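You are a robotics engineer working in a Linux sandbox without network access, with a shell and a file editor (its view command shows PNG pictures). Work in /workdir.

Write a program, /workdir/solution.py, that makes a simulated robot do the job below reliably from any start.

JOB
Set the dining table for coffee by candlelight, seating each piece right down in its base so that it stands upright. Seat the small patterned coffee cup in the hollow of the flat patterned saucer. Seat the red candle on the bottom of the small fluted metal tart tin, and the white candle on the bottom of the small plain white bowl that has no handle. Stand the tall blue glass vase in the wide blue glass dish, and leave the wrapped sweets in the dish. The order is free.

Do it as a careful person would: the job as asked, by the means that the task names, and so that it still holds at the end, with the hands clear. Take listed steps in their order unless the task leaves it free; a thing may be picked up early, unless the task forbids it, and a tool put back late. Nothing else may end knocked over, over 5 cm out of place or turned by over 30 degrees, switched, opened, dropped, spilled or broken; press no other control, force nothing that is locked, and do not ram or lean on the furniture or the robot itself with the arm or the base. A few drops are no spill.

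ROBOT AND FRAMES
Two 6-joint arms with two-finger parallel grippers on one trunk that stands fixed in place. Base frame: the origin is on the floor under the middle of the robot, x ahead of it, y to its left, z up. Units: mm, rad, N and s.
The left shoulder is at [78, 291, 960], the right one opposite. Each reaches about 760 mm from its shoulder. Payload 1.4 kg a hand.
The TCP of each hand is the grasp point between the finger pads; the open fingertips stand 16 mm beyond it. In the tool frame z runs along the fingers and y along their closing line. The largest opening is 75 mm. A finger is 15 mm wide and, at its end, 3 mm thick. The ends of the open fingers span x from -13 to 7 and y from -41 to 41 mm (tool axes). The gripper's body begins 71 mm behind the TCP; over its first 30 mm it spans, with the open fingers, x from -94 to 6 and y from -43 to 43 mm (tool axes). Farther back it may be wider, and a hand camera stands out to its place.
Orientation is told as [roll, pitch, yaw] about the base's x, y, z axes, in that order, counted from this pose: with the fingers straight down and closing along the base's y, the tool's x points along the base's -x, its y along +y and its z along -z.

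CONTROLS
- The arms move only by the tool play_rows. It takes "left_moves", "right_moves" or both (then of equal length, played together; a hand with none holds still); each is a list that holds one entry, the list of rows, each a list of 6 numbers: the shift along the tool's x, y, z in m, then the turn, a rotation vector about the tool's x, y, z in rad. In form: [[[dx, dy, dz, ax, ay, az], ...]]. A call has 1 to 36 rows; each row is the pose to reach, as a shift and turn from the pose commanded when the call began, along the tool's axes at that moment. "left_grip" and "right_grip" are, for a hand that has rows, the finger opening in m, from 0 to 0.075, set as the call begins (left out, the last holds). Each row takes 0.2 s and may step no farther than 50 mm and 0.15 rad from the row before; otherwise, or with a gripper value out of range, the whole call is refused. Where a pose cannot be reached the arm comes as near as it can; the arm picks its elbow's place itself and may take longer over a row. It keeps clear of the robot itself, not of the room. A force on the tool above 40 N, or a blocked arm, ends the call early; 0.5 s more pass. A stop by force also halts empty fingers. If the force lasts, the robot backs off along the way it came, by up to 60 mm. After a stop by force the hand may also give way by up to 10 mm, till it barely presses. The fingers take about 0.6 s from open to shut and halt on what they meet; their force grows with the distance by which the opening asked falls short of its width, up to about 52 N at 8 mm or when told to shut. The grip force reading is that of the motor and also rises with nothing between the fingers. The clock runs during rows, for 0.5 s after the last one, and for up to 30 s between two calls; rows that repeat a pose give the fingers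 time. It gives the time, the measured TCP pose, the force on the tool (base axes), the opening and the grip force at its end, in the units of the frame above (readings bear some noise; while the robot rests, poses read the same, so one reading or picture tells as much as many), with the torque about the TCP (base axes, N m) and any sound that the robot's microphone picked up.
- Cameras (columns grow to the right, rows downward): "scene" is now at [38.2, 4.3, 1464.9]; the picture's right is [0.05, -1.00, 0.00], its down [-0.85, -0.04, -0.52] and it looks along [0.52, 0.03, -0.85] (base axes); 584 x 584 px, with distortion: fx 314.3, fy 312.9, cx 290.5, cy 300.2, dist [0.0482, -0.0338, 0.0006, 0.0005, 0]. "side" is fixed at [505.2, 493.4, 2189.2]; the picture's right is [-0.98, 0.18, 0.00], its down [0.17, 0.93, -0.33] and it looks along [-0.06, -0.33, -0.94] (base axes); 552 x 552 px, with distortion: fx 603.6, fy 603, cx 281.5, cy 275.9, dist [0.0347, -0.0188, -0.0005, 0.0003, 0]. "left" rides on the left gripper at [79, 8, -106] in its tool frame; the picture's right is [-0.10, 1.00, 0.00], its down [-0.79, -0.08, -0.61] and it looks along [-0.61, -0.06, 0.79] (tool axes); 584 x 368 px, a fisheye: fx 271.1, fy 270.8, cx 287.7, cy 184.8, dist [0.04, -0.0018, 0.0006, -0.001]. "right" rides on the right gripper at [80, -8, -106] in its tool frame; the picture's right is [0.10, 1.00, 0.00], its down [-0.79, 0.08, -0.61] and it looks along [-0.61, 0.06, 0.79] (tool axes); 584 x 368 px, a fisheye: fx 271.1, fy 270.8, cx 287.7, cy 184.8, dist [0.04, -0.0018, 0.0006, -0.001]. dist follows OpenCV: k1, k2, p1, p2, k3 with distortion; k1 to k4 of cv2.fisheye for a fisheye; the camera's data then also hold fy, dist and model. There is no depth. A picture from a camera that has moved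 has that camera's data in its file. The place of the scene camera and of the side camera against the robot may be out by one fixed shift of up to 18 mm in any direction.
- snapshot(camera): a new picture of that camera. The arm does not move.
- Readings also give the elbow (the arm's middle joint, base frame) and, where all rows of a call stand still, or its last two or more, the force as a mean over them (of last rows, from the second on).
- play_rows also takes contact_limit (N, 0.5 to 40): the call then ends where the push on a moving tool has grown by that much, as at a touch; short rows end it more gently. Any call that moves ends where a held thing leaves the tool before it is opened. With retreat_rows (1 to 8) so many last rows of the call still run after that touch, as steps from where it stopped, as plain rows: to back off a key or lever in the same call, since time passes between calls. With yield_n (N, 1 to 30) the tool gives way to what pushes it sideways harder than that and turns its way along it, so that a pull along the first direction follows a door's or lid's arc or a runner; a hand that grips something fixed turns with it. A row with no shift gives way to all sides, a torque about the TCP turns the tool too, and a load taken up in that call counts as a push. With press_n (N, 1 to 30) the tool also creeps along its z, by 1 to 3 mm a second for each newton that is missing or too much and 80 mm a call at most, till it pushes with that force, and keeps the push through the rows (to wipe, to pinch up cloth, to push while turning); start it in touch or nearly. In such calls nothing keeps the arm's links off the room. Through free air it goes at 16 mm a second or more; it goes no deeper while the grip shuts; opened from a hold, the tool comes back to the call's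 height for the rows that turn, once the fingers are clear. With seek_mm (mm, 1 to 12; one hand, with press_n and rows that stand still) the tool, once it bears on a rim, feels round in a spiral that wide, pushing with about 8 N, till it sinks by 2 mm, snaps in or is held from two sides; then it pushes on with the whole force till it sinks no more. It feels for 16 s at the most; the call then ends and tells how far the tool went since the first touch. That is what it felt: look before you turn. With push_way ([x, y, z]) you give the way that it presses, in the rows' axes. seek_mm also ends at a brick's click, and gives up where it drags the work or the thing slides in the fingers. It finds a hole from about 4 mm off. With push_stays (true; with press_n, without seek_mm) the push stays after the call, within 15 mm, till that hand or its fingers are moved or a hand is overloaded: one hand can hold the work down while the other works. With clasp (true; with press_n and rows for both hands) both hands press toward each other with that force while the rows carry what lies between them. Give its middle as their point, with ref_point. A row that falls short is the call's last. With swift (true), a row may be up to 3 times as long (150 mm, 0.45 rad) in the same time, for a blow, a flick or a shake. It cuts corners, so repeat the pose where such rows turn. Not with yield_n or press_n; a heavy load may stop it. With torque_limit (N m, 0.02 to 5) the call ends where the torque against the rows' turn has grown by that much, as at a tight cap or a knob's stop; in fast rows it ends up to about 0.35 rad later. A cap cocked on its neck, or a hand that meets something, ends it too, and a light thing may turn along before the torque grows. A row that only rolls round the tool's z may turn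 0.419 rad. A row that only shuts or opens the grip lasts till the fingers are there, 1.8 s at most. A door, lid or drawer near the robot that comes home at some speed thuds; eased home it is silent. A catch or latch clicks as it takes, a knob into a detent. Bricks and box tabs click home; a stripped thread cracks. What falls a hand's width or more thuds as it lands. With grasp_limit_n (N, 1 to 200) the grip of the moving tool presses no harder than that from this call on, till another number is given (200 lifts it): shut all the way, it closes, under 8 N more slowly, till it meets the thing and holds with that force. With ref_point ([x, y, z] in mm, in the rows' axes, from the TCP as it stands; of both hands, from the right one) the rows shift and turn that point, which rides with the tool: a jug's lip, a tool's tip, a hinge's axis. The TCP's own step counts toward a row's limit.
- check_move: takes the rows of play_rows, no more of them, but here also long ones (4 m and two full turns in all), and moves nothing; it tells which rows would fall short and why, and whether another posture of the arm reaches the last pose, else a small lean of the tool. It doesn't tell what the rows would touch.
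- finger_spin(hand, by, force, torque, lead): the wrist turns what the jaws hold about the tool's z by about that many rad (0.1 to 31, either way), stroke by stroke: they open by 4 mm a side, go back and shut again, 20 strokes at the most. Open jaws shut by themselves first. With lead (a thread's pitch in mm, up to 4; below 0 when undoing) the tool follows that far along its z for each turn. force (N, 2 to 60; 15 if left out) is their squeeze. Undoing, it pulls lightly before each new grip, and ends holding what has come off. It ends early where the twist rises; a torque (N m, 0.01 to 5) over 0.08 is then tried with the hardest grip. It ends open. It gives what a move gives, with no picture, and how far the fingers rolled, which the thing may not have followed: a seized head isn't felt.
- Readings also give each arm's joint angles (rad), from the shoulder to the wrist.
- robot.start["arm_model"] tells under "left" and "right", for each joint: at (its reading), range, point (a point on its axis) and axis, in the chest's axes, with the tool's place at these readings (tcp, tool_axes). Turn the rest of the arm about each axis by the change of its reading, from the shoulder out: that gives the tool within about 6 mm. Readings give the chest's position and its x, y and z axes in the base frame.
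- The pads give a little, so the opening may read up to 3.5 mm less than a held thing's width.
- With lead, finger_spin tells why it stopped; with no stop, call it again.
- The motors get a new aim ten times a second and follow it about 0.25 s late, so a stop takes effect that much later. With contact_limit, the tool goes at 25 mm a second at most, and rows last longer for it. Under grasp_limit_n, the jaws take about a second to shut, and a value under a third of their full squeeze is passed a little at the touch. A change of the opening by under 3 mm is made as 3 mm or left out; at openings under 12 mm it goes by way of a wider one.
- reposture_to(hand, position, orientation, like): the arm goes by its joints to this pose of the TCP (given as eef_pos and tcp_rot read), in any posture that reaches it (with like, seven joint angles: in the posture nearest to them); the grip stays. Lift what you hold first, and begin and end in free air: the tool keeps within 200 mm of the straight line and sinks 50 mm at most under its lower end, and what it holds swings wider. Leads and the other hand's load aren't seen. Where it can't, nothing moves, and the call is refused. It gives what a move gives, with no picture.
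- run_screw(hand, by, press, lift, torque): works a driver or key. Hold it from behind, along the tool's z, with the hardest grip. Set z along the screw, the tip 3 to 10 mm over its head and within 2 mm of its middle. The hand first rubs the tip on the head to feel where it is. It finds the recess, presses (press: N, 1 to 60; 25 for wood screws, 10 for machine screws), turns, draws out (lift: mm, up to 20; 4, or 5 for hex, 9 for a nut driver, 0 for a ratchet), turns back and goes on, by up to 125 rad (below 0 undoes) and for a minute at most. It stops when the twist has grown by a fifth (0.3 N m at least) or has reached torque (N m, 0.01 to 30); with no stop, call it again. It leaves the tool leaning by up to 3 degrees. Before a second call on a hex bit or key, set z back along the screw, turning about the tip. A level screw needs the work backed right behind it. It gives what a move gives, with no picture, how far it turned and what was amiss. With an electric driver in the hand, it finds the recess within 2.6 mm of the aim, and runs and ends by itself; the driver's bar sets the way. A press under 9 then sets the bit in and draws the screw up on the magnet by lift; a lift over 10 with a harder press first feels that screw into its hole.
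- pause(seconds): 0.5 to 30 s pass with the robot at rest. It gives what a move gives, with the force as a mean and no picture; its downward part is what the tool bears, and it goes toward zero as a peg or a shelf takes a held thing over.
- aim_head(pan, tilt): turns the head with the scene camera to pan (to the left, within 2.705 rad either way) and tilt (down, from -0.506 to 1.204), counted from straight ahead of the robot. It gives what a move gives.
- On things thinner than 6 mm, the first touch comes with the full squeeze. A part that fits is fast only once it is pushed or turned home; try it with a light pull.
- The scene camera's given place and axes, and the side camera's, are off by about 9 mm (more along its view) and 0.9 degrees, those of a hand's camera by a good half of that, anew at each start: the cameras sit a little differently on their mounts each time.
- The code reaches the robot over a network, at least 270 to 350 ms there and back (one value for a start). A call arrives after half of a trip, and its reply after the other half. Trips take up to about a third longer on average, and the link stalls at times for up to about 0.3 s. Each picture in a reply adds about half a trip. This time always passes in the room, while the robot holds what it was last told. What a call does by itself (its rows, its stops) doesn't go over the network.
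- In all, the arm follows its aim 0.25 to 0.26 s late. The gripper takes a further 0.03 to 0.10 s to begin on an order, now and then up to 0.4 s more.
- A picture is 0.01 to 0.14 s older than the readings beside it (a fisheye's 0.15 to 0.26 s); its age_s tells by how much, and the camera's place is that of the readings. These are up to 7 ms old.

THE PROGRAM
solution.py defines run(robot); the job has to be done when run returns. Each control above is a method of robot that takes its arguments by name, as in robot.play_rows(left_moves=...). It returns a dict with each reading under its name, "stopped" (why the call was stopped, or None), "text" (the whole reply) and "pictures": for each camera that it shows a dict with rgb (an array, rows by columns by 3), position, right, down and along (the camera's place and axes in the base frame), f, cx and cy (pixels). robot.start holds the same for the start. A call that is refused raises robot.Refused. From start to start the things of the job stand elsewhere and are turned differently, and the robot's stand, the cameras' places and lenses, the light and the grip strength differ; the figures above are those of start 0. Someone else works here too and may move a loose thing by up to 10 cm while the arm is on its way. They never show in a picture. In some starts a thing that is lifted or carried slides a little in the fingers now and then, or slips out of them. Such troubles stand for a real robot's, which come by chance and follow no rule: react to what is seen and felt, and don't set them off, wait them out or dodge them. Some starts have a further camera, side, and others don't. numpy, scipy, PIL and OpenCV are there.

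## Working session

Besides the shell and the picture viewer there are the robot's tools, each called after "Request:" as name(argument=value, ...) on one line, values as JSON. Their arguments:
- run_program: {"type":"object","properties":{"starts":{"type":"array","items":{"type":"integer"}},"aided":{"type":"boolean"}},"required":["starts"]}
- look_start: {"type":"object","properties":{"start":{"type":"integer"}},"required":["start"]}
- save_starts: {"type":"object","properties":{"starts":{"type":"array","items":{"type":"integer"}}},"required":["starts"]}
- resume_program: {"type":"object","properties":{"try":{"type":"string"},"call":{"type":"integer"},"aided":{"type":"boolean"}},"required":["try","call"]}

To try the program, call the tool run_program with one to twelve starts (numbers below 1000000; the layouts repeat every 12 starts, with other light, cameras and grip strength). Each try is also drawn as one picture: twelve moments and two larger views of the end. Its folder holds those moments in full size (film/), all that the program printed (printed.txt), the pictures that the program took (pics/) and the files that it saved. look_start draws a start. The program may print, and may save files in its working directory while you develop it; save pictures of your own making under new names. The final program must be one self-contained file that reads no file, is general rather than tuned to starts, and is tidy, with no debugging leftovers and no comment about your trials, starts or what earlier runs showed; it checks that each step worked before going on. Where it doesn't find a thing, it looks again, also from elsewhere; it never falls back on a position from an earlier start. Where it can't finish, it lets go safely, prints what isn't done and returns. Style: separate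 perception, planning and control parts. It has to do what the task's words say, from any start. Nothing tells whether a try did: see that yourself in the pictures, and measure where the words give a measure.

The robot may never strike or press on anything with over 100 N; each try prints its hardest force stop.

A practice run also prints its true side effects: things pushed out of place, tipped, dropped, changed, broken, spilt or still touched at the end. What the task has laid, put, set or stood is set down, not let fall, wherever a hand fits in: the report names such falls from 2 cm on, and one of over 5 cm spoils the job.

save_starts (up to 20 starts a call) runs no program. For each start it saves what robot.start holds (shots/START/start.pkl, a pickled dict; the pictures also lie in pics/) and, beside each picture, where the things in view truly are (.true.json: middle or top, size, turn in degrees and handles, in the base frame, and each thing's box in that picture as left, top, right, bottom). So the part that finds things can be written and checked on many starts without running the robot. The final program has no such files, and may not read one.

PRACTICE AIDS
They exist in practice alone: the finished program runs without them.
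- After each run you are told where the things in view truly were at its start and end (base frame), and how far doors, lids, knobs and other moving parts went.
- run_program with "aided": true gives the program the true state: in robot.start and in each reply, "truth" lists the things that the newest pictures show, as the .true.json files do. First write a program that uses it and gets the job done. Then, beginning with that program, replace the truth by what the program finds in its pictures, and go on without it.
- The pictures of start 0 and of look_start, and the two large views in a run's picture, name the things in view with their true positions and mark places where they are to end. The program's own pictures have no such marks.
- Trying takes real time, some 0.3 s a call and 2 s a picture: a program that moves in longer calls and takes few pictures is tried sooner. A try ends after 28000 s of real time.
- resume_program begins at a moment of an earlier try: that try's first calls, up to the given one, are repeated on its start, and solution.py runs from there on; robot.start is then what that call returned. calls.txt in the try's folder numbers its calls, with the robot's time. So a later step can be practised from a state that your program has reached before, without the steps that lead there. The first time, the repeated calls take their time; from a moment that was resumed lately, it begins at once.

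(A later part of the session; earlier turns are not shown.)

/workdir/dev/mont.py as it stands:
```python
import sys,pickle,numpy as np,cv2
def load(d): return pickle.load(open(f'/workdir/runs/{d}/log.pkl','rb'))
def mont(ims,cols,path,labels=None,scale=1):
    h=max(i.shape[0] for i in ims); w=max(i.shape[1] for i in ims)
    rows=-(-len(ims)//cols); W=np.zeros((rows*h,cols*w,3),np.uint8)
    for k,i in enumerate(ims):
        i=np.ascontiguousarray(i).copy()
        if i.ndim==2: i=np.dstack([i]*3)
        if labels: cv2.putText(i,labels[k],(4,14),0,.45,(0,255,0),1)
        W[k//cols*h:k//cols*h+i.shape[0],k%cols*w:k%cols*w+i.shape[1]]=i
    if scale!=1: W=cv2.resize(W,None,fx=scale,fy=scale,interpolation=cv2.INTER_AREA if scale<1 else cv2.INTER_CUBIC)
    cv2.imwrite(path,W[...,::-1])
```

Request:
run_program(starts=[0,1,3,4], aided=true)

```text
start 0: the program ran to its end; ended at 219 s after 119 calls; force stops 0; side effects: none; picture: runs/009_start0/film.png
truly, at the start (base frame, mm): votive candle middle [518.0, -375.0, 839.0], turned 74.0 degrees; grounds cup top [627.0, -339.0, 825.0], turned 157.0 degrees; coffee cup middle [470.0, -160.0, 843.0], turned -90.0 degrees; coffee saucer top [490.0, -280.0, 822.0], turned -90.0 degrees; votive candle middle [488.0, 400.0, 839.0], turned 100.0 degrees; tart tin top [470.0, 300.0, 820.0], turned -90.0 degrees; blue glass vase middle [636.0, 422.0, 931.0], turned 76.0 degrees; blue dish top [640.0, 50.0, 822.0], turned -90.0 degrees; tart tin middle [470.0, 300.0, 830.0], turned -90.0 degrees; wrapped sweet middle [571.0, 52.0, 829.0], turned -92.0 degrees; coffee saucer middle [490.0, -280.0, 825.0], turned -90.0 degrees; wrapped sweet middle [584.0, 90.0, 829.0], turned -126.0 degrees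; wrapped sweet middle [616.0, 115.0, 829.0], turned -160.0 degrees; blue glass dish middle [640.0, 50.0, 846.0], turned -90.0 degrees; wrapped sweet middle [675.0, 110.0, 829.0], turned 150.0 degrees; grounds cup middle [627.0, -339.0, 835.0], turned 157.0 degrees
truly, at the end (base frame, mm): votive candle middle [627.0, -341.0, 848.0], turned 90.0 degrees; grounds cup top [627.0, -339.0, 825.0], turned 157.0 degrees; coffee cup middle [483.0, -286.0, 849.0], turned -147.0 degrees; coffee saucer top [490.0, -280.0, 822.0], turned -90.0 degrees; votive candle middle [470.0, 300.0, 843.0], turned 87.0 degrees; tart tin top [471.0, 300.0, 820.0], turned -90.0 degrees; blue glass vase middle [644.0, 50.0, 937.0], turned 31.0 degrees; blue dish top [640.0, 50.0, 822.0], turned -90.0 degrees; tart tin middle [471.0, 300.0, 829.0], turned -90.0 degrees; coffee saucer middle [490.0, -280.0, 825.0], turned -90.0 degrees
[94] cup: it has been moved
The vase is seated in the dish.
The red candle is seated in the tin.
The white candle is seated in the bowl.
The cup is seated in the saucer.
calls 120 cpu 29 real 811

start 1: the program ran to its end; ended at 245 s after 131 calls; force stops 0; side effects: none; picture: runs/009_start1/film.png
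truly, at the start (base frame, mm): votive candle middle [420.0, -479.0, 839.0], turned -171.0 degrees; grounds cup top [646.0, -195.0, 825.0], turned 169.0 degrees; coffee cup middle [483.0, -234.0, 843.0], turned 124.0 degrees; coffee saucer top [522.0, -368.0, 822.0], turned -79.0 degrees; votive candle middle [577.0, 460.0, 839.0], turned -27.0 degrees; tart tin top [531.0, 334.0, 820.0], turned 78.0 degrees; blue glass vase middle [681.0, 333.0, 931.0], turned 148.0 degrees; blue dish top [640.0, 50.0, 822.0], turned -90.0 degrees; coffee saucer middle [522.0, -368.0, 825.0], turned -79.0 degrees; wrapped sweet middle [571.0, 52.0, 829.0], turned -92.0 degrees; wrapped sweet middle [584.0, 90.0, 829.0], turned -126.0 degrees; tart tin middle [531.0, 334.0, 830.0], turned 78.0 degrees; wrapped sweet middle [616.0, 115.0, 829.0], turned -160.0 degrees; blue glass dish middle [640.0, 50.0, 846.0], turned -90.0 degrees
truly, at the end (base frame, mm): votive candle middle [648.0, -196.0, 848.0], turned -144.0 degrees; grounds cup top [646.0, -195.0, 825.0], turned 169.0 degrees; coffee cup middle [514.0, -363.0, 849.0], turned 141.0 degrees; coffee saucer top [522.0, -368.0, 822.0], turned -79.0 degrees; votive candle middle [532.0, 331.0, 843.0], turned -39.0 degrees; tart tin top [531.0, 332.0, 820.0], turned 80.0 degrees; blue glass vase middle [642.0, 51.0, 937.0], turned 122.0 degrees; blue dish top [640.0, 50.0, 822.0], turned -90.0 degrees; coffee saucer middle [522.0, -368.0, 825.0], turned -79.0 degrees; tart tin middle [531.0, 332.0, 829.0], turned 80.0 degrees
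[39] red candle: it has been moved
The vase is seated in the dish.
The red candle is seated in the tin.
The white candle is seated in the bowl.
The cup is seated in the saucer.
calls 132 cpu 29 real 806

start 3: the program ran to its end; ended at 304 s after 148 calls; force stops 0; side effects: none; picture: runs/009_start3/film.png
truly, at the start (base frame, mm): votive candle middle [501.0, -536.0, 839.0], turned 66.0 degrees; grounds cup top [641.0, -306.0, 825.0], turned -15.0 degrees; coffee cup middle [485.0, -276.0, 843.0], turned 4.0 degrees; coffee saucer top [423.0, -403.0, 822.0], turned -85.0 degrees; votive candle middle [486.0, 419.0, 839.0], turned 127.0 degrees; tart tin top [495.0, 218.0, 820.0], turned 58.0 degrees; blue glass vase middle [691.0, 270.0, 931.0], turned 61.0 degrees; blue dish top [772.0, -60.0, 822.0], turned -180.0 degrees; coffee saucer middle [423.0, -403.0, 825.0], turned -85.0 degrees; tart tin middle [495.0, 218.0, 830.0], turned 58.0 degrees
truly, at the end (base frame, mm): votive candle middle [643.0, -305.0, 848.0], turned 90.0 degrees; grounds cup top [641.0, -306.0, 825.0], turned -15.0 degrees; coffee cup middle [435.0, -407.0, 849.0], turned -16.0 degrees; coffee saucer top [423.0, -403.0, 822.0], turned -85.0 degrees; votive candle middle [494.0, 217.0, 843.0], turned 96.0 degrees; tart tin top [496.0, 217.0, 820.0], turned 58.0 degrees; blue glass vase middle [498.0, 8.0, 931.0], turned 39.0 degrees; blue dish top [772.0, -60.0, 822.0], turned -180.0 degrees; tart tin middle [496.0, 217.0, 829.0], turned 58.0 degrees; coffee saucer middle [423.0, -403.0, 825.0], turned -85.0 degrees; wrapped sweet middle [710.0, -90.0, 829.0], turned -65.0 degrees
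[22] vase: its place is out of reach
[52] vase: its place is out of reach
[93] white candle: it has been moved
dev time limit
calls 149 cpu 51 real 3053

start 4: the program ran to its end; ended at 395 s after 213 calls; force stops 0; side effects: none; picture: runs/009_start4/film.png
truly, at the start (base frame, mm): votive candle middle [549.0, -409.0, 839.0], turned -94.0 degrees; grounds cup top [737.0, -174.0, 825.0], turned -168.0 degrees; coffee cup middle [441.0, -11.0, 843.0], turned 170.0 degrees; coffee saucer top [506.0, -237.0, 822.0], turned -94.0 degrees; votive candle middle [505.0, 509.0, 839.0], turned -112.0 degrees; tart tin top [463.0, 326.0, 820.0], turned -6.0 degrees; blue glass vase middle [636.0, 512.0, 931.0], turned -43.0 degrees; blue dish top [731.0, 121.0, 822.0], turned -101.0 degrees; coffee saucer middle [506.0, -237.0, 825.0], turned -94.0 degrees; tart tin middle [463.0, 326.0, 830.0], turned -6.0 degrees; book middle [700.0, -475.0, 826.0], turned -164.0 degrees; wrapped sweet middle [664.0, 136.0, 829.0], turned -102.0 degrees; prayer beads middle [752.0, -360.0, 821.0], turned -70.0 degrees; wrapped sweet middle [684.0, 171.0, 829.0], turned -137.0 degrees
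truly, at the end (base frame, mm): votive candle middle [734.0, -177.0, 848.0], turned -72.0 degrees; grounds cup top [736.0, -174.0, 825.0], turned -167.0 degrees; coffee cup middle [498.0, -233.0, 849.0], turned 152.0 degrees; coffee saucer top [506.0, -237.0, 822.0], turned -94.0 degrees; votive candle middle [463.0, 325.0, 843.0], turned -133.0 degrees; tart tin top [464.0, 326.0, 820.0], turned -6.0 degrees; blue glass vase middle [742.0, 112.0, 937.0], turned -79.0 degrees; blue dish top [731.0, 121.0, 822.0], turned -101.0 degrees; tart tin middle [464.0, 326.0, 829.0], turned -6.0 degrees; coffee saucer middle [506.0, -237.0, 825.0], turned -94.0 degrees
[85] white candle: its place is out of reach
[127] white candle: its place is out of reach
The vase is seated in the dish.
The red candle is seated in the tin.
The white candle is seated in the bowl.
The cup is seated in the saucer.
calls 214 cpu 58 real 1300
```

```bash
cd /workdir/dev; cat > slow.py <<'E'
from lib import *
for d in sys.argv[1:]:
    L=load(d); t=np.diff([r.get('_real',0) for n,k,r,_ in L]); 
    print(d,'total %.0f'%t.sum(),'snap %.1f'%np.mean([x for x,l in zip(t,L[1:]) if l[0]=='snapshot']),[(int(i+1),int(t[i]),L[i+1][3][-30:]) for i in np.argsort(-t)[:6]])
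E
python3 slow.py 009_start0 009_start3 009_start4; timeout 500 python3 replay.py 009_start3 0 60 2>&1 | cut -c1-200
```

```text
009_start0 total 811 snap 3.5 [(94, 43, '>take_stock>park>travel>follow'), (96, 39, 'pt>go>carry>pick>travel>follow'), (20, 27, 'mpt>go>carry>put>travel>follow'), (106, 23, 'mpt>go>carry>put>travel>follow'), (92, 17, 'pt>go>carry>pick>travel>follow'), (100, 16, 'mpt>go>carry>pick>reach>follow')]
009_start3 total 3053 snap 5.8 [(148, 93, 'pt>go>carry>pick>travel>follow'), (58, 87, '>take_stock>park>travel>follow'), (95, 82, 'pt>go>carry>pick>travel>follow'), (107, 77, 'mpt>go>carry>put>travel>follow'), (87, 75, '>carry>calibrate>travel>follow'), (93, 68, '>take_stock>park>travel>follow')]
009_start4 total 1299 snap 3.5 [(21, 29, 'mpt>go>carry>put>travel>follow'), (195, 21, 'mpt>go>carry>put>travel>follow'), (170, 18, 'mpt>go>carry>put>travel>follow'), (212, 15, '>take_stock>park>travel>follow'), (160, 15, 'pt>go>carry>pick>travel>follow'), (45, 14, '>take_stock>park>travel>follow')]
2 l  to[ 240.  480. 1030.] err[2.3 2.7 0.3] w75.1 F[-1. -5. -3.]
3 look s Dbcrstvw 
4 l  to[ 390.  300. 1000.] err[2.1 0.5 1.1] w75.1 F[2. 0. 2.]
5 look l Dbrtv 
6 l  to[ 508.  277. 1004.] err[-5.5 -1.2 -3.9] w75.1 F[-0.  0.  1.]
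7 look l Dv vase[694.4 262.9 816. ] 
8 l  to[575. 269. 999.] err[-2.6  0.8 -8.2] w75.1 F[-5.  1. -1.]
9 look l Dv vase[697.5 262.  816. ] 
10 l  to[638. 265. 989.] err[-0.4 -0.4  2.3] w75.1 F[-8.  1. -1.]
11 look l v vase[698.  261.5 816. ] 
12 l  to[698. 262. 979.] err[-0.1  0.2  3.7] w75.1 F[-8.  0.  1.]
13 look l v vase[696.2 261.8 816. ] 
14 l  to[696. 262. 979.] err[-0.4 -1.7  2.2] w75.1 F[-1.  2. -0.]
15 look l v vase[695.5 261.9 816. ] 
16 l  to[695. 262. 979.] err[ 0.4 -0.2  0.4] w75.1 F[-6. -1. -0.]
17 look l v vase[694.4 262.1 816. ] 
19 look l v held[737.7 259.9 828.1] l18.0 in[148.9  -0.6  55.8] 0.33 
20 l  to[ 695.  263. 1013.] err[-0.1 -2.7 -3.2] w44.5 F[-1.  0. -5.]
21 look l v held[735.5 260.1 855.5] l16.5 in[148.4  -0.4  55.8] 0.35 | TRUE ss vase [690, 269, 956] t1
vase: its place is out of reach
22 l T to[695. 263. 963.] err[ 4.1 -0.7 18.6] w44.5 F[-1.  0. -0.]
26 l  to[638. 264. 990.] err[ 2.  -1.9 -0.8] w75.1 F[ 7. -0. -2.]
27 l  to[ 579.  267. 1000.] err[-0.4 -1.3  0.4] w75.1 F[ 6. -1. -1.]
28 l  to[ 240.  480. 1030.] err[-0.4 -3.  -4. ] w75.1 F[-2. -3. -2.]
29 look s Dbcrstvw | TRUE ss vase [694, 269, 931] t0
30 l  to[ 507.  272. 1004.] err[ 0.3  0.9 -6. ] w75.1 F[-2.  1.  2.]
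31 look l Dv vase[696.1 260.4 816. ] 
32 l  to[576. 268. 999.] err[ 1.2 -0.7  7.3] w75.1 F[-6.  2. -0.]
33 look l v vase[696.  260.4 816. ] 
34 l  to[636. 264. 989.] err[0.1 0.5 2.1] w75.1 F[-4.  0.  1.]
35 look l v vase[695.5 260.1 816.1] 
36 l  to[695. 260. 979.] err[0.1 0.2 1.2] w75.1 F[-8.  0. -0.]
37 look l v vase[695.9 260.1 816.1] 
38 l  to[696. 260. 979.] err[0.3 0.9 1.1] w75.1 F[-5.  1.  0.]
39 look l v vase[695.1 260.2 816.1] 
41 look l v held[698.1 259.6 816.8] l1.5 in[162.   -2.3  17.3] 0.38 
42 l  to[ 696.  261. 1012.] err[-1.1  1.9 -0.8] w44.5 F[ 2.  0. -2.]
43 look l v held[692.  260.8 848.5] l0.8 in[161.9  -2.6  13.8] 0.32 | TRUE ss vase [692, 269, 960] t1
44 l  to[ 501.    0. 1007.] err[ 0.1  0.1 -4.8] w46.6 F[ 3. -1. -0.]
45 look l v held[473.8  41.2 822.6] l14.6 in[183.3   0.9 -32.5] 0.39 | TRUE ss vase [501, 10, 940] t5
46 l  to[ 502.   -2. 1030.] err[ 1.4 -1.2 -3.8] w46.6 F[ 1. -0. -2.]
47 look l v held[546.6 -24.6 858.2] l16.6 in[174.2  -2.7  22.3] 0.51 | TRUE ss vase [516, 0, 966] t9
48 l  to[ 502.   -1. 1020.] err[-0.2 -0.   3. ] w46.6 F[ 1.  0. -3.]
49 look l v held[498.2   1.7 851.2] l3.1 in[170.7  -2.4  18.6] 0.32 | TRUE ss vase [498, 8, 961] t7
50 l  to[513.  -3. 997.] err[-0.4 -0.2  2.3] w46.6 F[-3.  2. -4.]
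51 look l bv held[517.3  -9.8 831.4] l13.1 in[162.8  -3.5  37.9] 0.26 | TRUE ss vase [506, 5, 938] t10
vase: its place is out of reach
52 l T to[511.  -5. 977.] err[ 4.  -2.6 16.9] w46.6 F[-2.  0. -1.]
56 l  to[ 460.   18. 1003.] err[ 1.3 -0.5  4.2] w74.7 F[ 3. -1. -2.]
57 l  to[ 405.   43. 1013.] err[-0.3 -0.6  1.1] w74.7 F[ 2. -1.  1.]
58 l  to[ 240.  480. 1030.] err[-2.6 -4.  -1.7] w74.7 F[-0. -3.  0.]
59 look s Dbcrstvw | TRUE ss vase [498, 8, 931] t0
60 l  to[453. 403. 930.] err[2.4 1.2 1.6] w74.7 F[-6. -0. -2.]
end
```

```bash
cd /workdir/dev; timeout 500 python3 replay.py 009_start4 0 175 2>&1 | cut -c1-200
```

```text
2 l  to[ 240.  480. 1030.] err[ 0.2  1.7 -0.3] w74.9 F[-1. -3. -2.]
3 r  to[ 240. -480. 1030.] err[0.1 1.2 0.8] w74.9 F[ 1.  1. -2.]
4 look s Dbcrstvw 
5 l  to[ 390.  300. 1000.] err[ 2.9 -0.5 -1.3] w74.9 F[-4.  2. -2.]
6 look l Dbcrstv 
7 l  to[ 463.  450. 1004.] err[-2.4  1.4 -2.4] w74.9 F[-1. -0.  2.]
8 look l v vase[638.6 515.6 816. ] 
9 l  to[526. 474. 999.] err[-0.6 -2.2 -1.6] w74.9 F[-7. -2.  2.]
10 look l v vase[640.3 516.  816. ] 
11 l  to[584. 495. 989.] err[1.6 2.2 4.9] w74.9 F[-8. -2.  0.]
12 look l v vase[640.9 515.2 816. ] 
13 l  to[641. 515. 979.] err[-0.5 -0.3  2. ] w74.9 F[-5. -2.  0.]
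14 look l v vase[640.5 515.7 816. ] 
15 l  to[640. 516. 979.] err[-0.  -0.1  0.3] w74.9 F[-4. -1. -1.]
16 look l v vase[640.6 515.8 816. ] 
18 look l v held[645.3 515.7 816.2] l1.8 in[162.8  -2.5  18.3] 0.42 
19 l  to[ 641.  516. 1012.] err[ 0.4 -2.1 -3.3] w43.2 F[-3.  0. -5.]
20 look l v held[654.  517.4 847.6] l6.1 in[159.1  -2.6  28.6] 0.33 | TRUE ss vase [636, 511, 958] t1
21 l  to[ 739.  120. 1012.] err[ 0.6 -0.8 -3.9] w43.2 F[-3.  0. -3.]
22 look l v dish[735.4 121.9 815.9] held[733.3 120.5 844.7] l4.2 in[161.3  -3.5  26.2] 0.32 | TRUE ss vase [730, 116, 956] t7
23 look s Dbcstvw dish[735.8 122.1 815.9] held[734.1 124.9 845.4] l4.2 in[160.9   0.8  25.5] 0.32 
24 l  to[731. 119. 995.] err[ 0.   0.7 -3.8] w43.2 F[ 6. -1. -2.]
25 look l v dish[735.8 122.1 815.9] held[716.7 126.1 826.1] l3.0 in[165.9  -1.7   7.9] 0.36 | TRUE ss vase [723, 119, 939] t4
26 look s Dbcsvw dish[736.1 122.2 815.9] held[736.2 128.  831.2] l5.0 in[158.5   5.3  25.3] 0.36 
27 l  to[745. 117. 992.] err[ 0.1 -0.8  1.9] w43.2 F[-5.  2. -3.]
28 look l v dish[736.1 122.2 815.9] held[713.8 122.5 828.6] l8.4 in[167.5  -0.9   4.5] 0.45 | TRUE ss vase [733, 111, 941] t8
29 look s Dbcsvw dish[736.3 122.3 815.9] held[715.  116.7 827.6] l8.1 in[168.   -6.2   7.2] 0.45 
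30 l  to[ 743.  119. 1018.] err[-1.1  0.6 -5.8] w43.2 F[ 6. -2. -3.]
31 look l v dish[736.3 122.3 815.9] held[731.2 130.5 844.7] l2.2 in[168.   -1.    3.9] 0.37 | TRUE ss vase [736, 117, 959] t4
32 look s Dbcstw dish[736.5 122.4 815.9] held[731.2 130.6 844.7] l2.2 in[168.   -1.    3.9] 0.37 
33 l  to[ 744.  117. 1000.] err[ 1.3 -1.   3.8] w43.2 F[-1.  0. -4.]
34 look l v dish[736.5 122.4 815.9] held[742.2 118.  835. ] l1.6 in[167.6  -3.7   8.4] 0.36 | TRUE ss vase [741, 114, 951] t2
35 look s Dbcsvw dish[736.6 122.4 815.9] held[742.  123.1 838.5] l2.2 in[164.4   1.2   6.6] 0.36 
36 l T to[740. 121. 980.] err[ 1.3 -1.4  8.9] w43.2 F[ 2. -2. -1.]
37 look l v dish[736.6 122.4 815.9] held[741.9 118.  823.6] l3.3 in[166.3  -1.6   5.7] 0.35 | TRUE ss vase [737, 113, 939] t3
38 look s Dbcsvw dish[736.7 122.5 815.9] held[746.7 117.8 825.3] l5.0 in[164.5  -0.5  10.4] 0.35 
41 l  to[683. 134. 998.] err[ 2.1 -0.5  2.5] w74.9 F[ 7. -3. -1.]
42 look l v vase[749.3 117.  822.2] l0.7 | TRUE ss vase [742, 112, 937] t0
43 l  to[ 625.  150. 1008.] err[-1.9  0.1  1.8] w74.9 F[ 5. -1. -1.]
44 look l  vase[749.3 117.  822.3] l0.8 
45 l  to[ 240.  480. 1030.] err[ 2.9 -2.8  0.5] w74.9 F[-2. -2. -4.]
46 look s Dbcrstvw 
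47 l  to[477. 498. 930.] err[2.1 4.1 1.5] w74.9 F[1. 1. 1.]
48 look l Dr red [509.8 513.  816. ] 
49 l  to[503. 510. 892.] err[-1.4  0.6  0.8] w74.9 F[-10.  -4.  -0.]
50 look l Dr red [510.  513.1 816. ] 
51 l  to[510. 513. 850.] err[-0.9 -1.1 -0.6] w74.9 F[3. 2. 2.]
52 look l Dr red [510.  512.9 816. ] 
54 look l Dr held[510.3 512.3 816.3] l1.0 in[ 9.4 -0.1 29.1] 0.63 | TRUE candleL [505, 508, 839] t0
55 l  to[508. 511. 868.] err[ 0.8 -0.3 -4.9] w38.0 F[-2.  0. -4.]
56 look l Dr held[512.4 511.4 833.9] l0.6 in[ 9.5 -0.1 28.9] 0.78 | TRUE candleL [506, 508, 854] t1
57 l  to[466. 328. 885.] err[-2.1 -0.   3.5] w38.0 F[4. 2. 1.]
58 look l Dbrt tin[467.7 328.2 816. ] held[465.  329.4 858.2] l0.5 in[ 9.6  0.1 28.9] 0.79 | TRUE candleL [459, 326, 881] t1
59 l  to[466. 328. 860.] err[-0.3 -0.  -1.7] w38.0 F[0. 1. 3.]
60 look l Dbrt tin[467.6 328.3 816. ] held[467.1 328.1 828.5] l0.4 in[ 9.6  0.1 28.8] 0.59 | TRUE candleL [462, 325, 851] t0
61 l T to[466. 328. 844.] err[-0.5  1.8  5. ] w38.0 F[ 1. -0.  6.]
62 look l Dbrt tin[468.1 328.7 816. ] held[468.2 329.3 819. ] l0.3 in[ 9.6  0.1 28.9] 0.65 | TRUE candleL [462, 325, 843] t1 art tin [463, 326, 829] t1
65 l  to[459. 328. 892.] err[ 0.1  0.3 -1.1] w51.2 F[ 0. -0. -3.]
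66 look l Dbrt red [466.2 329.  820.5] l1.6 | TRUE candleL [463, 325, 843] t0 art tin [464, 326, 829] t0
67 l  to[432. 327. 930.] err[-0.2 -0.3  1. ] w51.2 F[ 4.  0. -2.]
68 look l Dbrt red [466.1 328.9 820.6] l1.7 
70 l  to[ 240.  480. 1030.] err[ 0.8  1.4 -0.9] w74.9 F[-0. -2. -2.]
71 look s Dbcrstvw 
72 r  to[ 390. -300. 1000.] err[ 1.7 -2.1 -0.3] w74.9 F[-3. -1. -0.]
73 look r Dbcsvw 
74 r  to[ 523. -403.  934.] err[-3.1  2.1 -4. ] w74.9 F[-2.  0.  2.]
75 look r Dbsw whit[ 556.4 -408.9  816.1] 
76 r  to[ 549. -407.  896.] err[ 1.2 -1.8  1.5] w74.9 F[-6.  1.  0.]
77 look r bw whit[ 556.9 -408.9  816. ] 
78 r  to[ 557. -409.  854.] err[-1.1  3.7 -2.6] w74.9 F[-1.  0.  2.]
79 r  to[ 557. -409.  854.] err[-1.2  1.2 -2. ] w74.9 F[-3.  0. -2.]
80 look r bw whit[ 556.6 -408.5  816.1] 
82 look r bw held[ 564.1 -408.7  819.8] l12.4 in[24.6  1.7 21.9] 0.50 
83 r  to[ 558. -409.  873.] err[-0.8 -0.1 -4.7] w38.3 F[ 1.  1. -3.]
84 look r bw held[ 561.5 -410.1  835.9] l11.6 in[25.2  1.1 21.2] 0.54 | TRUE  candle [548, -409, 855] t1
white candle: its place is out of reach
85 r  to[ 562. -401.  866.] err[ 1.3 -0.6  5.7] w38.3 F[-9.  1. -0.]
86 look r bw held[ 561.9 -402.5  840. ] l1.0 in[25.2  0.9 21. ] 0.58 | TRUE  candle [552, -404, 859] t11
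87 r  to[ 562. -401.  859.] err[-0.7  1.3 -0.2] w38.3 F[-1. -0.  2.]
88 r  to[ 562. -401.  859.] err[-0.5  0.6 -0.4] w38.3 F[-4.  1.  0.]
89 look r Dbw held[ 557.9 -399.   825.3] l0.9 in[26.   0.8 20.1] 0.69 | TRUE  candle [549, -401, 845] t13
90 r  to[ 563. -401.  859.] err[ 0.3 -1.3  0.7] w38.3 F[-6.  2. -1.]
91 r  to[ 563. -401.  859.] err[ 1.8 -0.2  0.9] w38.3 F[-4.  0.  1.]
92 r  to[ 563. -401.  859.] err[ 0.1  1.4 -0.3] w38.3 F[ 1. -1.  0.]
93 look r Dbw held[ 559.6 -399.3  825.7] l0.2 in[25.9  0.8 20.2] 0.72 | TRUE  candle [551, -402, 845] t12
94 r T to[ 563. -401.  843.] err[ 5.7 -2.  11.6] w38.3 F[-1.  0.  3.]
95 look r bw held[ 567.4 -401.8  821.4] l2.1 in[25.7  0.9 20.7] 0.65 | TRUE  candle [558, -403, 842] t10
96 r  to[ 563. -401.  859.] err[ 0.5 -0.2 -2.5] w38.3 F[ 0. -1. -2.]
97 look r bw held[ 559.6 -401.5  823.6] l0.9 in[25.9  0.8 20.1] 0.67 | TRUE  candle [551, -403, 843] t12
98 r T to[ 563. -401.  843.] err[ 4.6 -3.1 11.4] w38.3 F[ 0. -0.  4.]
99 look r bw held[ 566.3 -402.9  821.2] l1.9 in[25.7  0.9 20.7] 0.65 | TRUE  candle [557, -404, 842] t10
100 r  to[ 563. -401.  859.] err[ 0.7 -0.5 -0. ] w38.3 F[-2. -1. -2.]
101 look r Dbw held[ 559.3 -401.   825.5] l0.2 in[25.8  0.9 20.4] 0.70 | TRUE  candle [550, -403, 845] t12
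102 r T to[ 563. -401.  843.] err[ 5.1 -0.9 11.4] w38.3 F[-2.  0.  3.]
103 look r bw held[ 566.8 -401.7  821.2] l1.9 in[25.7  0.9 20.7] 0.64 | TRUE  candle [557, -404, 842] t10
104 r  to[ 563. -401.  859.] err[-0.1 -0.  -2.5] w38.3 F[-0.  0. -3.]
105 look r Dbw held[ 558.9 -400.   823.1] l0.4 in[25.9  0.9 20.4] 0.62 | TRUE  candle [550, -402, 843] t13
106 r T to[ 563. -401.  843.] err[ 4.6 -0.  10.8] w38.3 F[0. 0. 4.]
107 look r bw held[ 566.4 -400.9  821.2] l1.9 in[25.6  0.9 20.8] 0.64 | TRUE  candle [556, -403, 842] t10
110 r  to[ 560. -401.  897.] err[-0.2 -1.3 -4.7] w51.5 F[-0.  0. -2.]
111 look r Dbw whit[ 563.7 -401.   816. ] | TRUE  candle [551, -403, 839] t0
112 r  to[ 534. -395.  935.] err[1.3 0.8 1. ] w51.5 F[ 4. -1. -0.]
113 look r Dbsw whit[ 563.5 -400.8  815.9] 
115 r  to[ 240. -480. 1030.] err[-4.3  3.2  1.7] w74.9 F[-4.  3. -3.]
116 look s Dbcrstvw 
117 r  to[ 529. -394.  934.] err[ 1.3  0.5 -2.8] w74.9 F[-6.  1. -0.]
118 look r Dbsw whit[ 563.2 -400.4  816. ] 
119 r  to[ 555. -399.  896.] err[ 0.8 -1.7  0.5] w74.9 F[-5.  2.  1.]
120 look r Dbw whit[ 563.4 -400.5  815.9] 
121 r  to[ 563. -400.  854.] err[-0.9  0.5  0.3] w74.9 F[-0.  0.  2.]
122 look r Dbw whit[ 562.9 -400.2  816. ] 
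124 look r Dbw held[ 569.9 -400.   819.7] l12.2 in[27.3  1.6 23.1] 0.55 
125 r  to[ 564. -400.  876.] err[-1.1  1.6 -2.6] w38.6 F[ 0. -1. -3.]
126 look r bw held[ 567.3 -400.4  837.8] l12.1 in[27.9  0.7 22.4] 0.59 | TRUE  candle [550, -402, 857] t0
white candle: its place is out of reach
127 r  to[ 562. -401.  869.] err[ 0.2 -0.8  1.4] w38.6 F[-8.  2. -1.]
128 look r Dbw held[ 559.4 -401.4  835.2] l0.0 in[28.5  0.7 21.5] 0.68 | TRUE  candle [547, -404, 855] t12
129 r  to[ 563. -401.  861.] err[ 2.4 -0.1  4. ] w38.6 F[-1.  0.  2.]
130 r  to[ 563. -401.  861.] err[-2.7 -0.4 -2.2] w38.6 F[-5.  1.  0.]
131 r  to[ 563. -401.  861.] err[ 0.4  0.2 -0.3] w38.6 F[-5.  1.  1.]
132 look r bw held[ 557.5 -400.8  825.4] l0.1 in[29.7  0.5 19.5] 0.73 | TRUE  candle [548, -403, 846] t12
133 r  to[ 566. -401.  861.] err[-0.8 -0.4 -1.1] w38.6 F[-5.  1. -0.]
134 look r Dbw held[ 558.6 -400.3  825.2] l0.5 in[29.9  0.5 19.2] 0.69 | TRUE  candle [549, -403, 845] t12
135 r T to[ 566. -401.  845.] err[ 6.4 -1.5 11.3] w38.6 F[ 0. -1.  3.]
136 look r bw held[ 569.1 -402.4  821.4] l2.0 in[29.7  0.5 20.1] 0.66 | TRUE  candle [558, -405, 842] t10
137 r  to[ 565. -401.  862.] err[2.2 1.  3.2] w38.6 F[ 5. -2. -4.]
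138 r  to[ 565. -401.  862.] err[-0.8 -0.7 -2. ] w38.6 F[-7.  1. -0.]
139 r  to[ 565. -401.  862.] err[ 0.7  0.5 -0.2] w38.6 F[ 4. -1. -2.]
140 look r Dbw held[ 559.4 -399.4  825.5] l0.4 in[29.8  0.5 19.4] 0.72 | TRUE  candle [550, -402, 845] t12
141 r T to[ 566. -401.  845.] err[ 5.6 -0.2 11.4] w38.6 F[-1. -0.  2.]
142 look r bw held[ 567.6 -400.7  821.4] l1.5 in[29.7  0.5 20.1] 0.67 | TRUE  candle [557, -404, 842] t10
143 r  to[ 565. -401.  862.] err[ 0.3 -0.8 -1.6] w38.6 F[-1.  1. -4.]
144 look r Dbw held[ 559.3 -400.5  824.5] l0.2 in[29.8  0.5 19.3] 0.70 | TRUE  candle [550, -403, 845] t12
145 r T to[ 566. -401.  845.] err[ 6.2 -1.3 11.2] w38.6 F[-2. -1.  4.]
146 look r bw held[ 568.4 -401.9  821. ] l1.8 in[29.7  0.4 20.1] 0.66 | TRUE  candle [558, -404, 842] t10
147 r  to[ 565. -401.  861.] err[-0.2  1.1  0.1] w38.6 F[ 0. -1. -3.]
148 look r Dbw held[ 559.1 -399.6  826.3] l0.3 in[29.8  0.5 19.6] 0.74 | TRUE  candle [549, -402, 846] t12
149 r T to[ 566. -401.  845.] err[ 5.  -0.4 11.4] w38.6 F[ 2. -1.  2.]
150 look r bw held[ 566.4 -401.5  821.1] l1.5 in[29.7  0.5 20.1] 0.67 | TRUE  candle [556, -404, 842] t10
153 r  to[ 563. -401.  899.] err[-1.4  0.6 -2.7] w51.5 F[-0.  0. -3.]
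154 look r Dbw whit[ 565.1 -401.2  815.9] | TRUE  candle [551, -403, 839] t0
155 r  to[ 537. -396.  937.] err[3.4 0.2 4.1] w51.5 F[ 4. -0.  0.]
156 look r Dbw whit[ 564.6 -401.2  815.9] 
158 r  to[ 240. -480. 1030.] err[-0.8 -1.  -0.6] w74.9 F[-1.  2. -3.]
159 look s Dbcrstvw 
160 r  to[427. -25. 935.] err[-2.8 -1.1 -1.4] w74.9 F[-6. -4. -1.]
161 look r Dbcrst cup[458.9 -10.9 816.1] 
162 r  to[452. -14. 897.] err[ 0.5  3.1 -0.8] w74.9 F[-9. -7. -2.]
163 look r bcrt cup[459.  -10.9 816.1] 
164 r  to[459. -11. 855.] err[-1.9 -1.  -0.8] w74.9 F[3. 4. 1.]
165 look r bcrt cup[459.  -10.9 816.2] 
167 look r bcrt held[458.8 -11.6 816.7] l0.4 in[ 9.5  0.4 32.6] 0.74 
168 r  to[456. -13. 872.] err[ 0.8 -0.2 -0.1] w54.1 F[ 4.  4. -1.]
169 look r bcrt held[458.6 -11.8 837.8] l0.6 in[ 9.7  0.6 33. ] 0.44 | TRUE fee cup [441, -12, 865] t0
170 r  to[ 512. -236.  878.] err[-0.2  0.2  0.3] w54.1 F[-5.  1. -0.]
171 look r Dcsvw sauc[ 515.6 -234.9  816. ] held[ 516.2 -235.4  844.8] l0.7 in[ 9.6  0.3 32.4] 0.59 | TRUE fee cup [497, -233, 873] t0
172 r  to[ 513. -235.  866.] err[ 0.7 -0.9  0.6] w54.1 F[1. 1. 0.]
173 look r Dcsvw sauc[ 515.5 -234.9  816. ] held[ 516.6 -236.2  832.6] l0.1 in[ 9.5  0.3 32.5] 0.72 | TRUE fee cup [497, -234, 861] t0
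174 r T to[ 513. -236.  850.] err[1.  1.  4.9] w54.1 F[3. 0. 4.]
175 look r Dcsvw sauc[ 515.5 -234.8  816. ] held[ 516.8 -235.6  821.6] l0.2 in[ 9.4  0.4 32.7] 0.61 | TRUE fee cup [498, -233, 849] t0
end
```

```bash
cd /workdir; wc -l src/*.py; cat src/a_head.py
```

```text
  260 src/a_head.py
  472 src/b_vision.py
  183 src/c_survey.py
  261 src/d_lookout.py
  236 src/e_plan.py
  192 src/f_control.py
  250 src/g_job.py
   38 src/z_dev.py
 1892 total
"""Set the table for coffee: cup on saucer, candles in tin and bowl, vase in dish.

Perception   fits the outlines of the known things to the pictures, and from all these
             sightings works out both where the things are and how far the arms and the
             cameras lie from where they are read.
Planning     picks a hand, a slant of the tool and routes that are in reach and clear.
Control      plays joint paths as rows and makes up for the friction of the joints.
Job          carries each piece to its base, checks every step, and tries again if need be.

Lengths are in mm and angles in rad, in the base frame unless said otherwise.
"""
from copy import deepcopy
from dataclasses import dataclass, field
from functools import cached_property, lru_cache
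from itertools import product

import cv2
import numpy as np
from scipy import ndimage
from scipy.optimize import linear_sum_assignment
from scipy.spatial.transform import Rotation

TABLE = 816.0
UP = np.array([0.0, 0.0, 1.0])
FINGERS_DOWN = np.diag([-1.0, 1.0, -1.0])
SIDES = {"left": 1, "right": -1}
WIDE_OPEN = 75.0
STRETCHED = 0.3                 # the elbow's angle just short of straight
FINGER_EDGE = np.array([        # outline of a finger in tool axes, y counted from its pad
    [-46.5, 1.9, -31.8], [-17.6, 0.1, 1.0], [-4.7, 0, 15.6], [5.9, 0, 15.5], [6.7, 2.5, 15.2],
    [6.5, 7.4, -11.7], [6.8, 12.6, -24.8], [6.9, 22.3, -48.6], [10.3, 20.8, -56.1]])


class Trouble(Exception):
    """A step did not work out; the job takes stock and tries again."""


# ======================================================================================
# Geometry
# ======================================================================================

def turn(vector):
    return Rotation.from_rotvec(vector).as_matrix()


def turn_of(matrix):
    return Rotation.from_matrix(matrix).as_rotvec()


def unit(v):
    return v / (np.linalg.norm(v, axis=-1, keepdims=True) + 1e-12)


def skew(v):
    return np.array([[0, -v[2], v[1]], [v[2], 0, -v[0]], [-v[1], v[0], 0]])


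def orthonormal(matrix):
    u, _, v = np.linalg.svd(np.array(matrix, float))
    return u @ v


def angle_between(a, b):
    return float(np.arctan2(np.linalg.norm(np.cross(a, b)), np.dot(a, b)))


def turn_onto(a, b):
    """The least rotation that takes the direction a to b."""
    return turn(unit(np.cross(a, b)) * angle_between(a, b))


def heading(angle):
    return np.stack([np.cos(angle), np.sin(angle), np.zeros_like(angle)], -1)


def azimuth(v):
    return float(np.arctan2(v[1], v[0]))


def gap(a, b):
    """Distance between two places as seen from above."""
    return float(np.hypot(a[0] - b[0], a[1] - b[1]))


def tool_frame(yaw, slant):
    """Tool axes with a level closing line; the fingers slant from straight down toward yaw."""
    return turn([0, 0, yaw]) @ turn([0, -slant, 0]) @ FINGERS_DOWN


def damped_step(rates, error):
    return np.linalg.solve(rates @ np.swapaxes(rates, -1, -2) + 5 * np.eye(6), rates @ error[..., None])[..., 0]


class Chain:
    """Kinematics of one arm; the methods take any number of postures at once."""

    def __init__(self, model, chest, chest_axes):
        self.joints = [i for i, axis in enumerate(model["axis"]) if np.any(axis)]
        axes = orthonormal(chest_axes)
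        self.rest = np.array(model["at"])[self.joints]
        self.limits = np.array(model["range"])[self.joints]
        self.limits[2, 0] = STRETCHED
        self.points = np.array(model["point"])[self.joints] @ axes + chest
        self.axes = unit(np.array(model["axis"])[self.joints] @ axes)
        self.tcp = np.array(model["tcp"]) @ axes + chest
        self.frame = orthonormal((np.array(model["tool_axes"]) @ axes).T)
        self.pivot = self.points[0]
        self._cross = [skew(axis) for axis in self.axes]

    def forward(self, q):
        """TCP, tool axes, and a point and the direction of each joint's axis."""
        q = np.asarray(q, float)
        frame = np.broadcast_to(np.eye(3), q.shape[:-1] + (3, 3))
        shift = np.zeros(q.shape[:-1] + (3,))
        points, axes = [], []
        for i, cross in enumerate(self._cross):
            point = frame @ self.points[i] + shift
            points.append(point)
            axes.append(frame @ self.axes[i])
            angle = (q[..., i] - self.rest[i])[..., None, None]
            frame = frame @ (np.eye(3) + np.sin(angle) * cross + (1 - np.cos(angle)) * cross @ cross)
            shift = point - frame @ self.points[i]
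        return frame @ self.tcp + shift, frame @ self.frame, np.stack(points, -2), np.stack(axes, -2)

    def inverse(self, tcp, frame, seed=None):
        """Joint angles for tool poses, elbow up, and whether each pose was met."""
        tcp, frame = np.asarray(tcp, float), np.asarray(frame, float)
        if seed is None:
            way = tcp - self.pivot
            q = np.broadcast_to([0, 0.7, 1.3, 0.6, np.pi / 2, 0], tcp.shape[:-1] + (6,)).copy()
            q[..., 0] = np.arctan2(way[..., 1], way[..., 0]) * self.axes[0, 2]
        else:
            q = np.broadcast_to(seed, tcp.shape[:-1] + (6,)).copy()
        lever = 200.0
        for _ in range(30):
            at, now, points, axes = self.forward(q)
            twist = turn_of((frame @ np.swapaxes(now, -1, -2)).reshape(-1, 3, 3)).reshape(at.shape)
            error = np.concatenate([tcp - at, lever * twist], -1)
            miss = np.linalg.norm(error, axis=-1)
            if np.all(miss < 0.02):
                break
            rates = np.concatenate([np.cross(axes, at[..., None, :] - points), lever * axes], -1)
            step = damped_step(rates, error)
            at_stop = ((q <= self.limits[:, 0]) & (step < 0)) | ((q >= self.limits[:, 1]) & (step > 0))
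            step = damped_step(rates * ~at_stop[..., None], error)
            step *= np.minimum(1, 0.4 / (np.abs(step).max(-1, keepdims=True) + 1e-9))
            q = np.clip(q + step, self.limits[:, 0], self.limits[:, 1])
        return q, miss < 0.3


# ======================================================================================
# The things of the job
# ======================================================================================

@dataclass(frozen=True)
class Shape:
    """A round thing, given as (height, radius) pairs from its foot."""
    profile: tuple              # the outside
    lip: tuple                  # the edge that shows where the rim is seen against the thing itself
    line: tuple = None          # a thin dark ring painted on top
    seat: float = None          # of a base: the height of its inner bottom

    @property
    def height(self):
        return self.profile[-1][0]

    @property
    def middle(self):
        return self.height / 2

    @property
    def radius(self):
        return max(r for _, r in self.profile)


CANDLE = Shape(((0, 19.6), (44.2, 19.8)), lip=(44.8, 18.9))
SHAPES = {
    "red candle": CANDLE,
    "white candle": CANDLE,
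    "cup": Shape(((0, 17.8), (6, 21.8), (14, 25.6), (30, 27.1), (54.3, 27.6)), lip=(54.6, 26.6)),
    "vase": Shape(((0, 34.4), (18, 54.4), (45, 62.6), (70, 59.9), (100, 43.3), (128, 22), (160, 20.2),
                   (195, 23.3), (215, 31.2), (229, 39.3)), lip=(229, 39.5)),
    "tin": Shape(((0, 24), (26, 39)), lip=(26.5, 39.2), seat=4),
    "bowl": Shape(((0, 19.1), (9.2, 30.1), (19.6, 37.5), (35.7, 43.3)), lip=(35.6, 43.2), seat=9),
    "saucer": Shape(((0, 27.5), (13.8, 51.7)), lip=(14, 51.8), line=(14.4, 48.7), seat=6),
    "dish": Shape(((0, 79), (56.5, 177.4)), lip=(57.6, 176.5), seat=6),
}
BASE_OF = {"vase": "dish", "red candle": "tin", "white candle": "bowl", "cup": "saucer"}
CUP_HANDLE = ((43, 29), (41, 38), (39, 47), (31, 45), (23, 43), (21, 35), (19, 28))     # (height, radius)


@dataclass
class Pose:
    """Where a thing's foot is and which way its axis points."""
    foot: np.ndarray
    axis: np.ndarray = field(default_factory=UP.copy)

    @property
    def frame(self):
        return turn_onto(UP, self.axis)

    @property
    def lean(self):
        return angle_between(self.axis, UP)

    def at(self, height):
        return self.foot + height * self.axis

    def carried(self, origin, frame):
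        return Pose(origin + frame @ self.foot, frame @ self.axis)

    def within(self, origin, frame):
        return Pose((self.foot - origin) @ frame, self.axis @ frame)

    def moved(self, step, height):
        """The pose after a shift of the point at that height (step[:3]) and a turn about it (step[3:])."""
        axis = turn(step[3:6]) @ self.axis
        return Pose(self.at(height) + step[:3] - height * axis, axis)

    def step_from(self, other, height):
        return np.r_[self.at(height) - other.at(height), np.cross(other.axis, self.axis)]


def seat_in(base, pose):
    return Pose(pose.at(SHAPES[base].seat))


def turned_twice(frame):
    """The 6 x 6 matrix that takes a shift and a turn from this frame's axes to the outer ones."""
    return np.kron(np.eye(2), frame)


@lru_cache
def hand_spheres(side, opening):
    """Centres and radii of balls that fill the hand, in tool axes."""
    balls = []
    corners = np.vstack([FINGER_EDGE[:-1], [[6, 0, -56], [6, 0, 15]]]) + [0, opening / 2 + 1, 0]
    for start, end in zip(corners, corners[1:]):
        for point in np.linspace(start, end, 1 + int(np.linalg.norm(end - start) / 8), endpoint=False):
            balls += [[point[0], sign * point[1], point[2], 1.5] for sign in (1, -1)]
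    reach = max(opening / 2 + 13, 31)
    for x in (-4, -31, -58, -84):
        balls += [[x, y, -70, 17] for y in np.linspace(-reach, reach, 4)]
        balls += [[x, y, -95, 19] for y in (-27, 0, 27)]
    balls += [[x, 0, -133 + 0.1 * x, 14] for x in (5, 22, 39, 56)]
    for across, down, along in product((-6, 6), repeat=3):
        balls.append([88 - 0.79 * down - 0.61 * along, 8 * SIDES[side] + across, -116 - 0.61 * down + 0.79 * along, 11])
    balls = np.array(balls, float)
    return balls[:, :3], balls[:, 3]


def arm_spheres(side, opening, tcp, frame, joints):
    """Centres and radii of balls that fill the hand and the links, for any number of postures."""
    centres, radii = hand_spheres(side, round(opening))
    centres, radii = [centres @ np.swapaxes(frame, -1, -2) + tcp[..., None, :]], [radii]
    for first, count, radius in ((1, 7, 55), (2, 7, 52), (3, 2, 48), (4, 3, 44)):
        share = np.linspace(0, 1, count)[:, None]
        centres.append(joints[..., first, None, :] * (1 - share) + joints[..., first + 1, None, :] * share)
        radii.append(np.full(count, radius))
    return np.concatenate(centres, -2), np.concatenate(radii)
```

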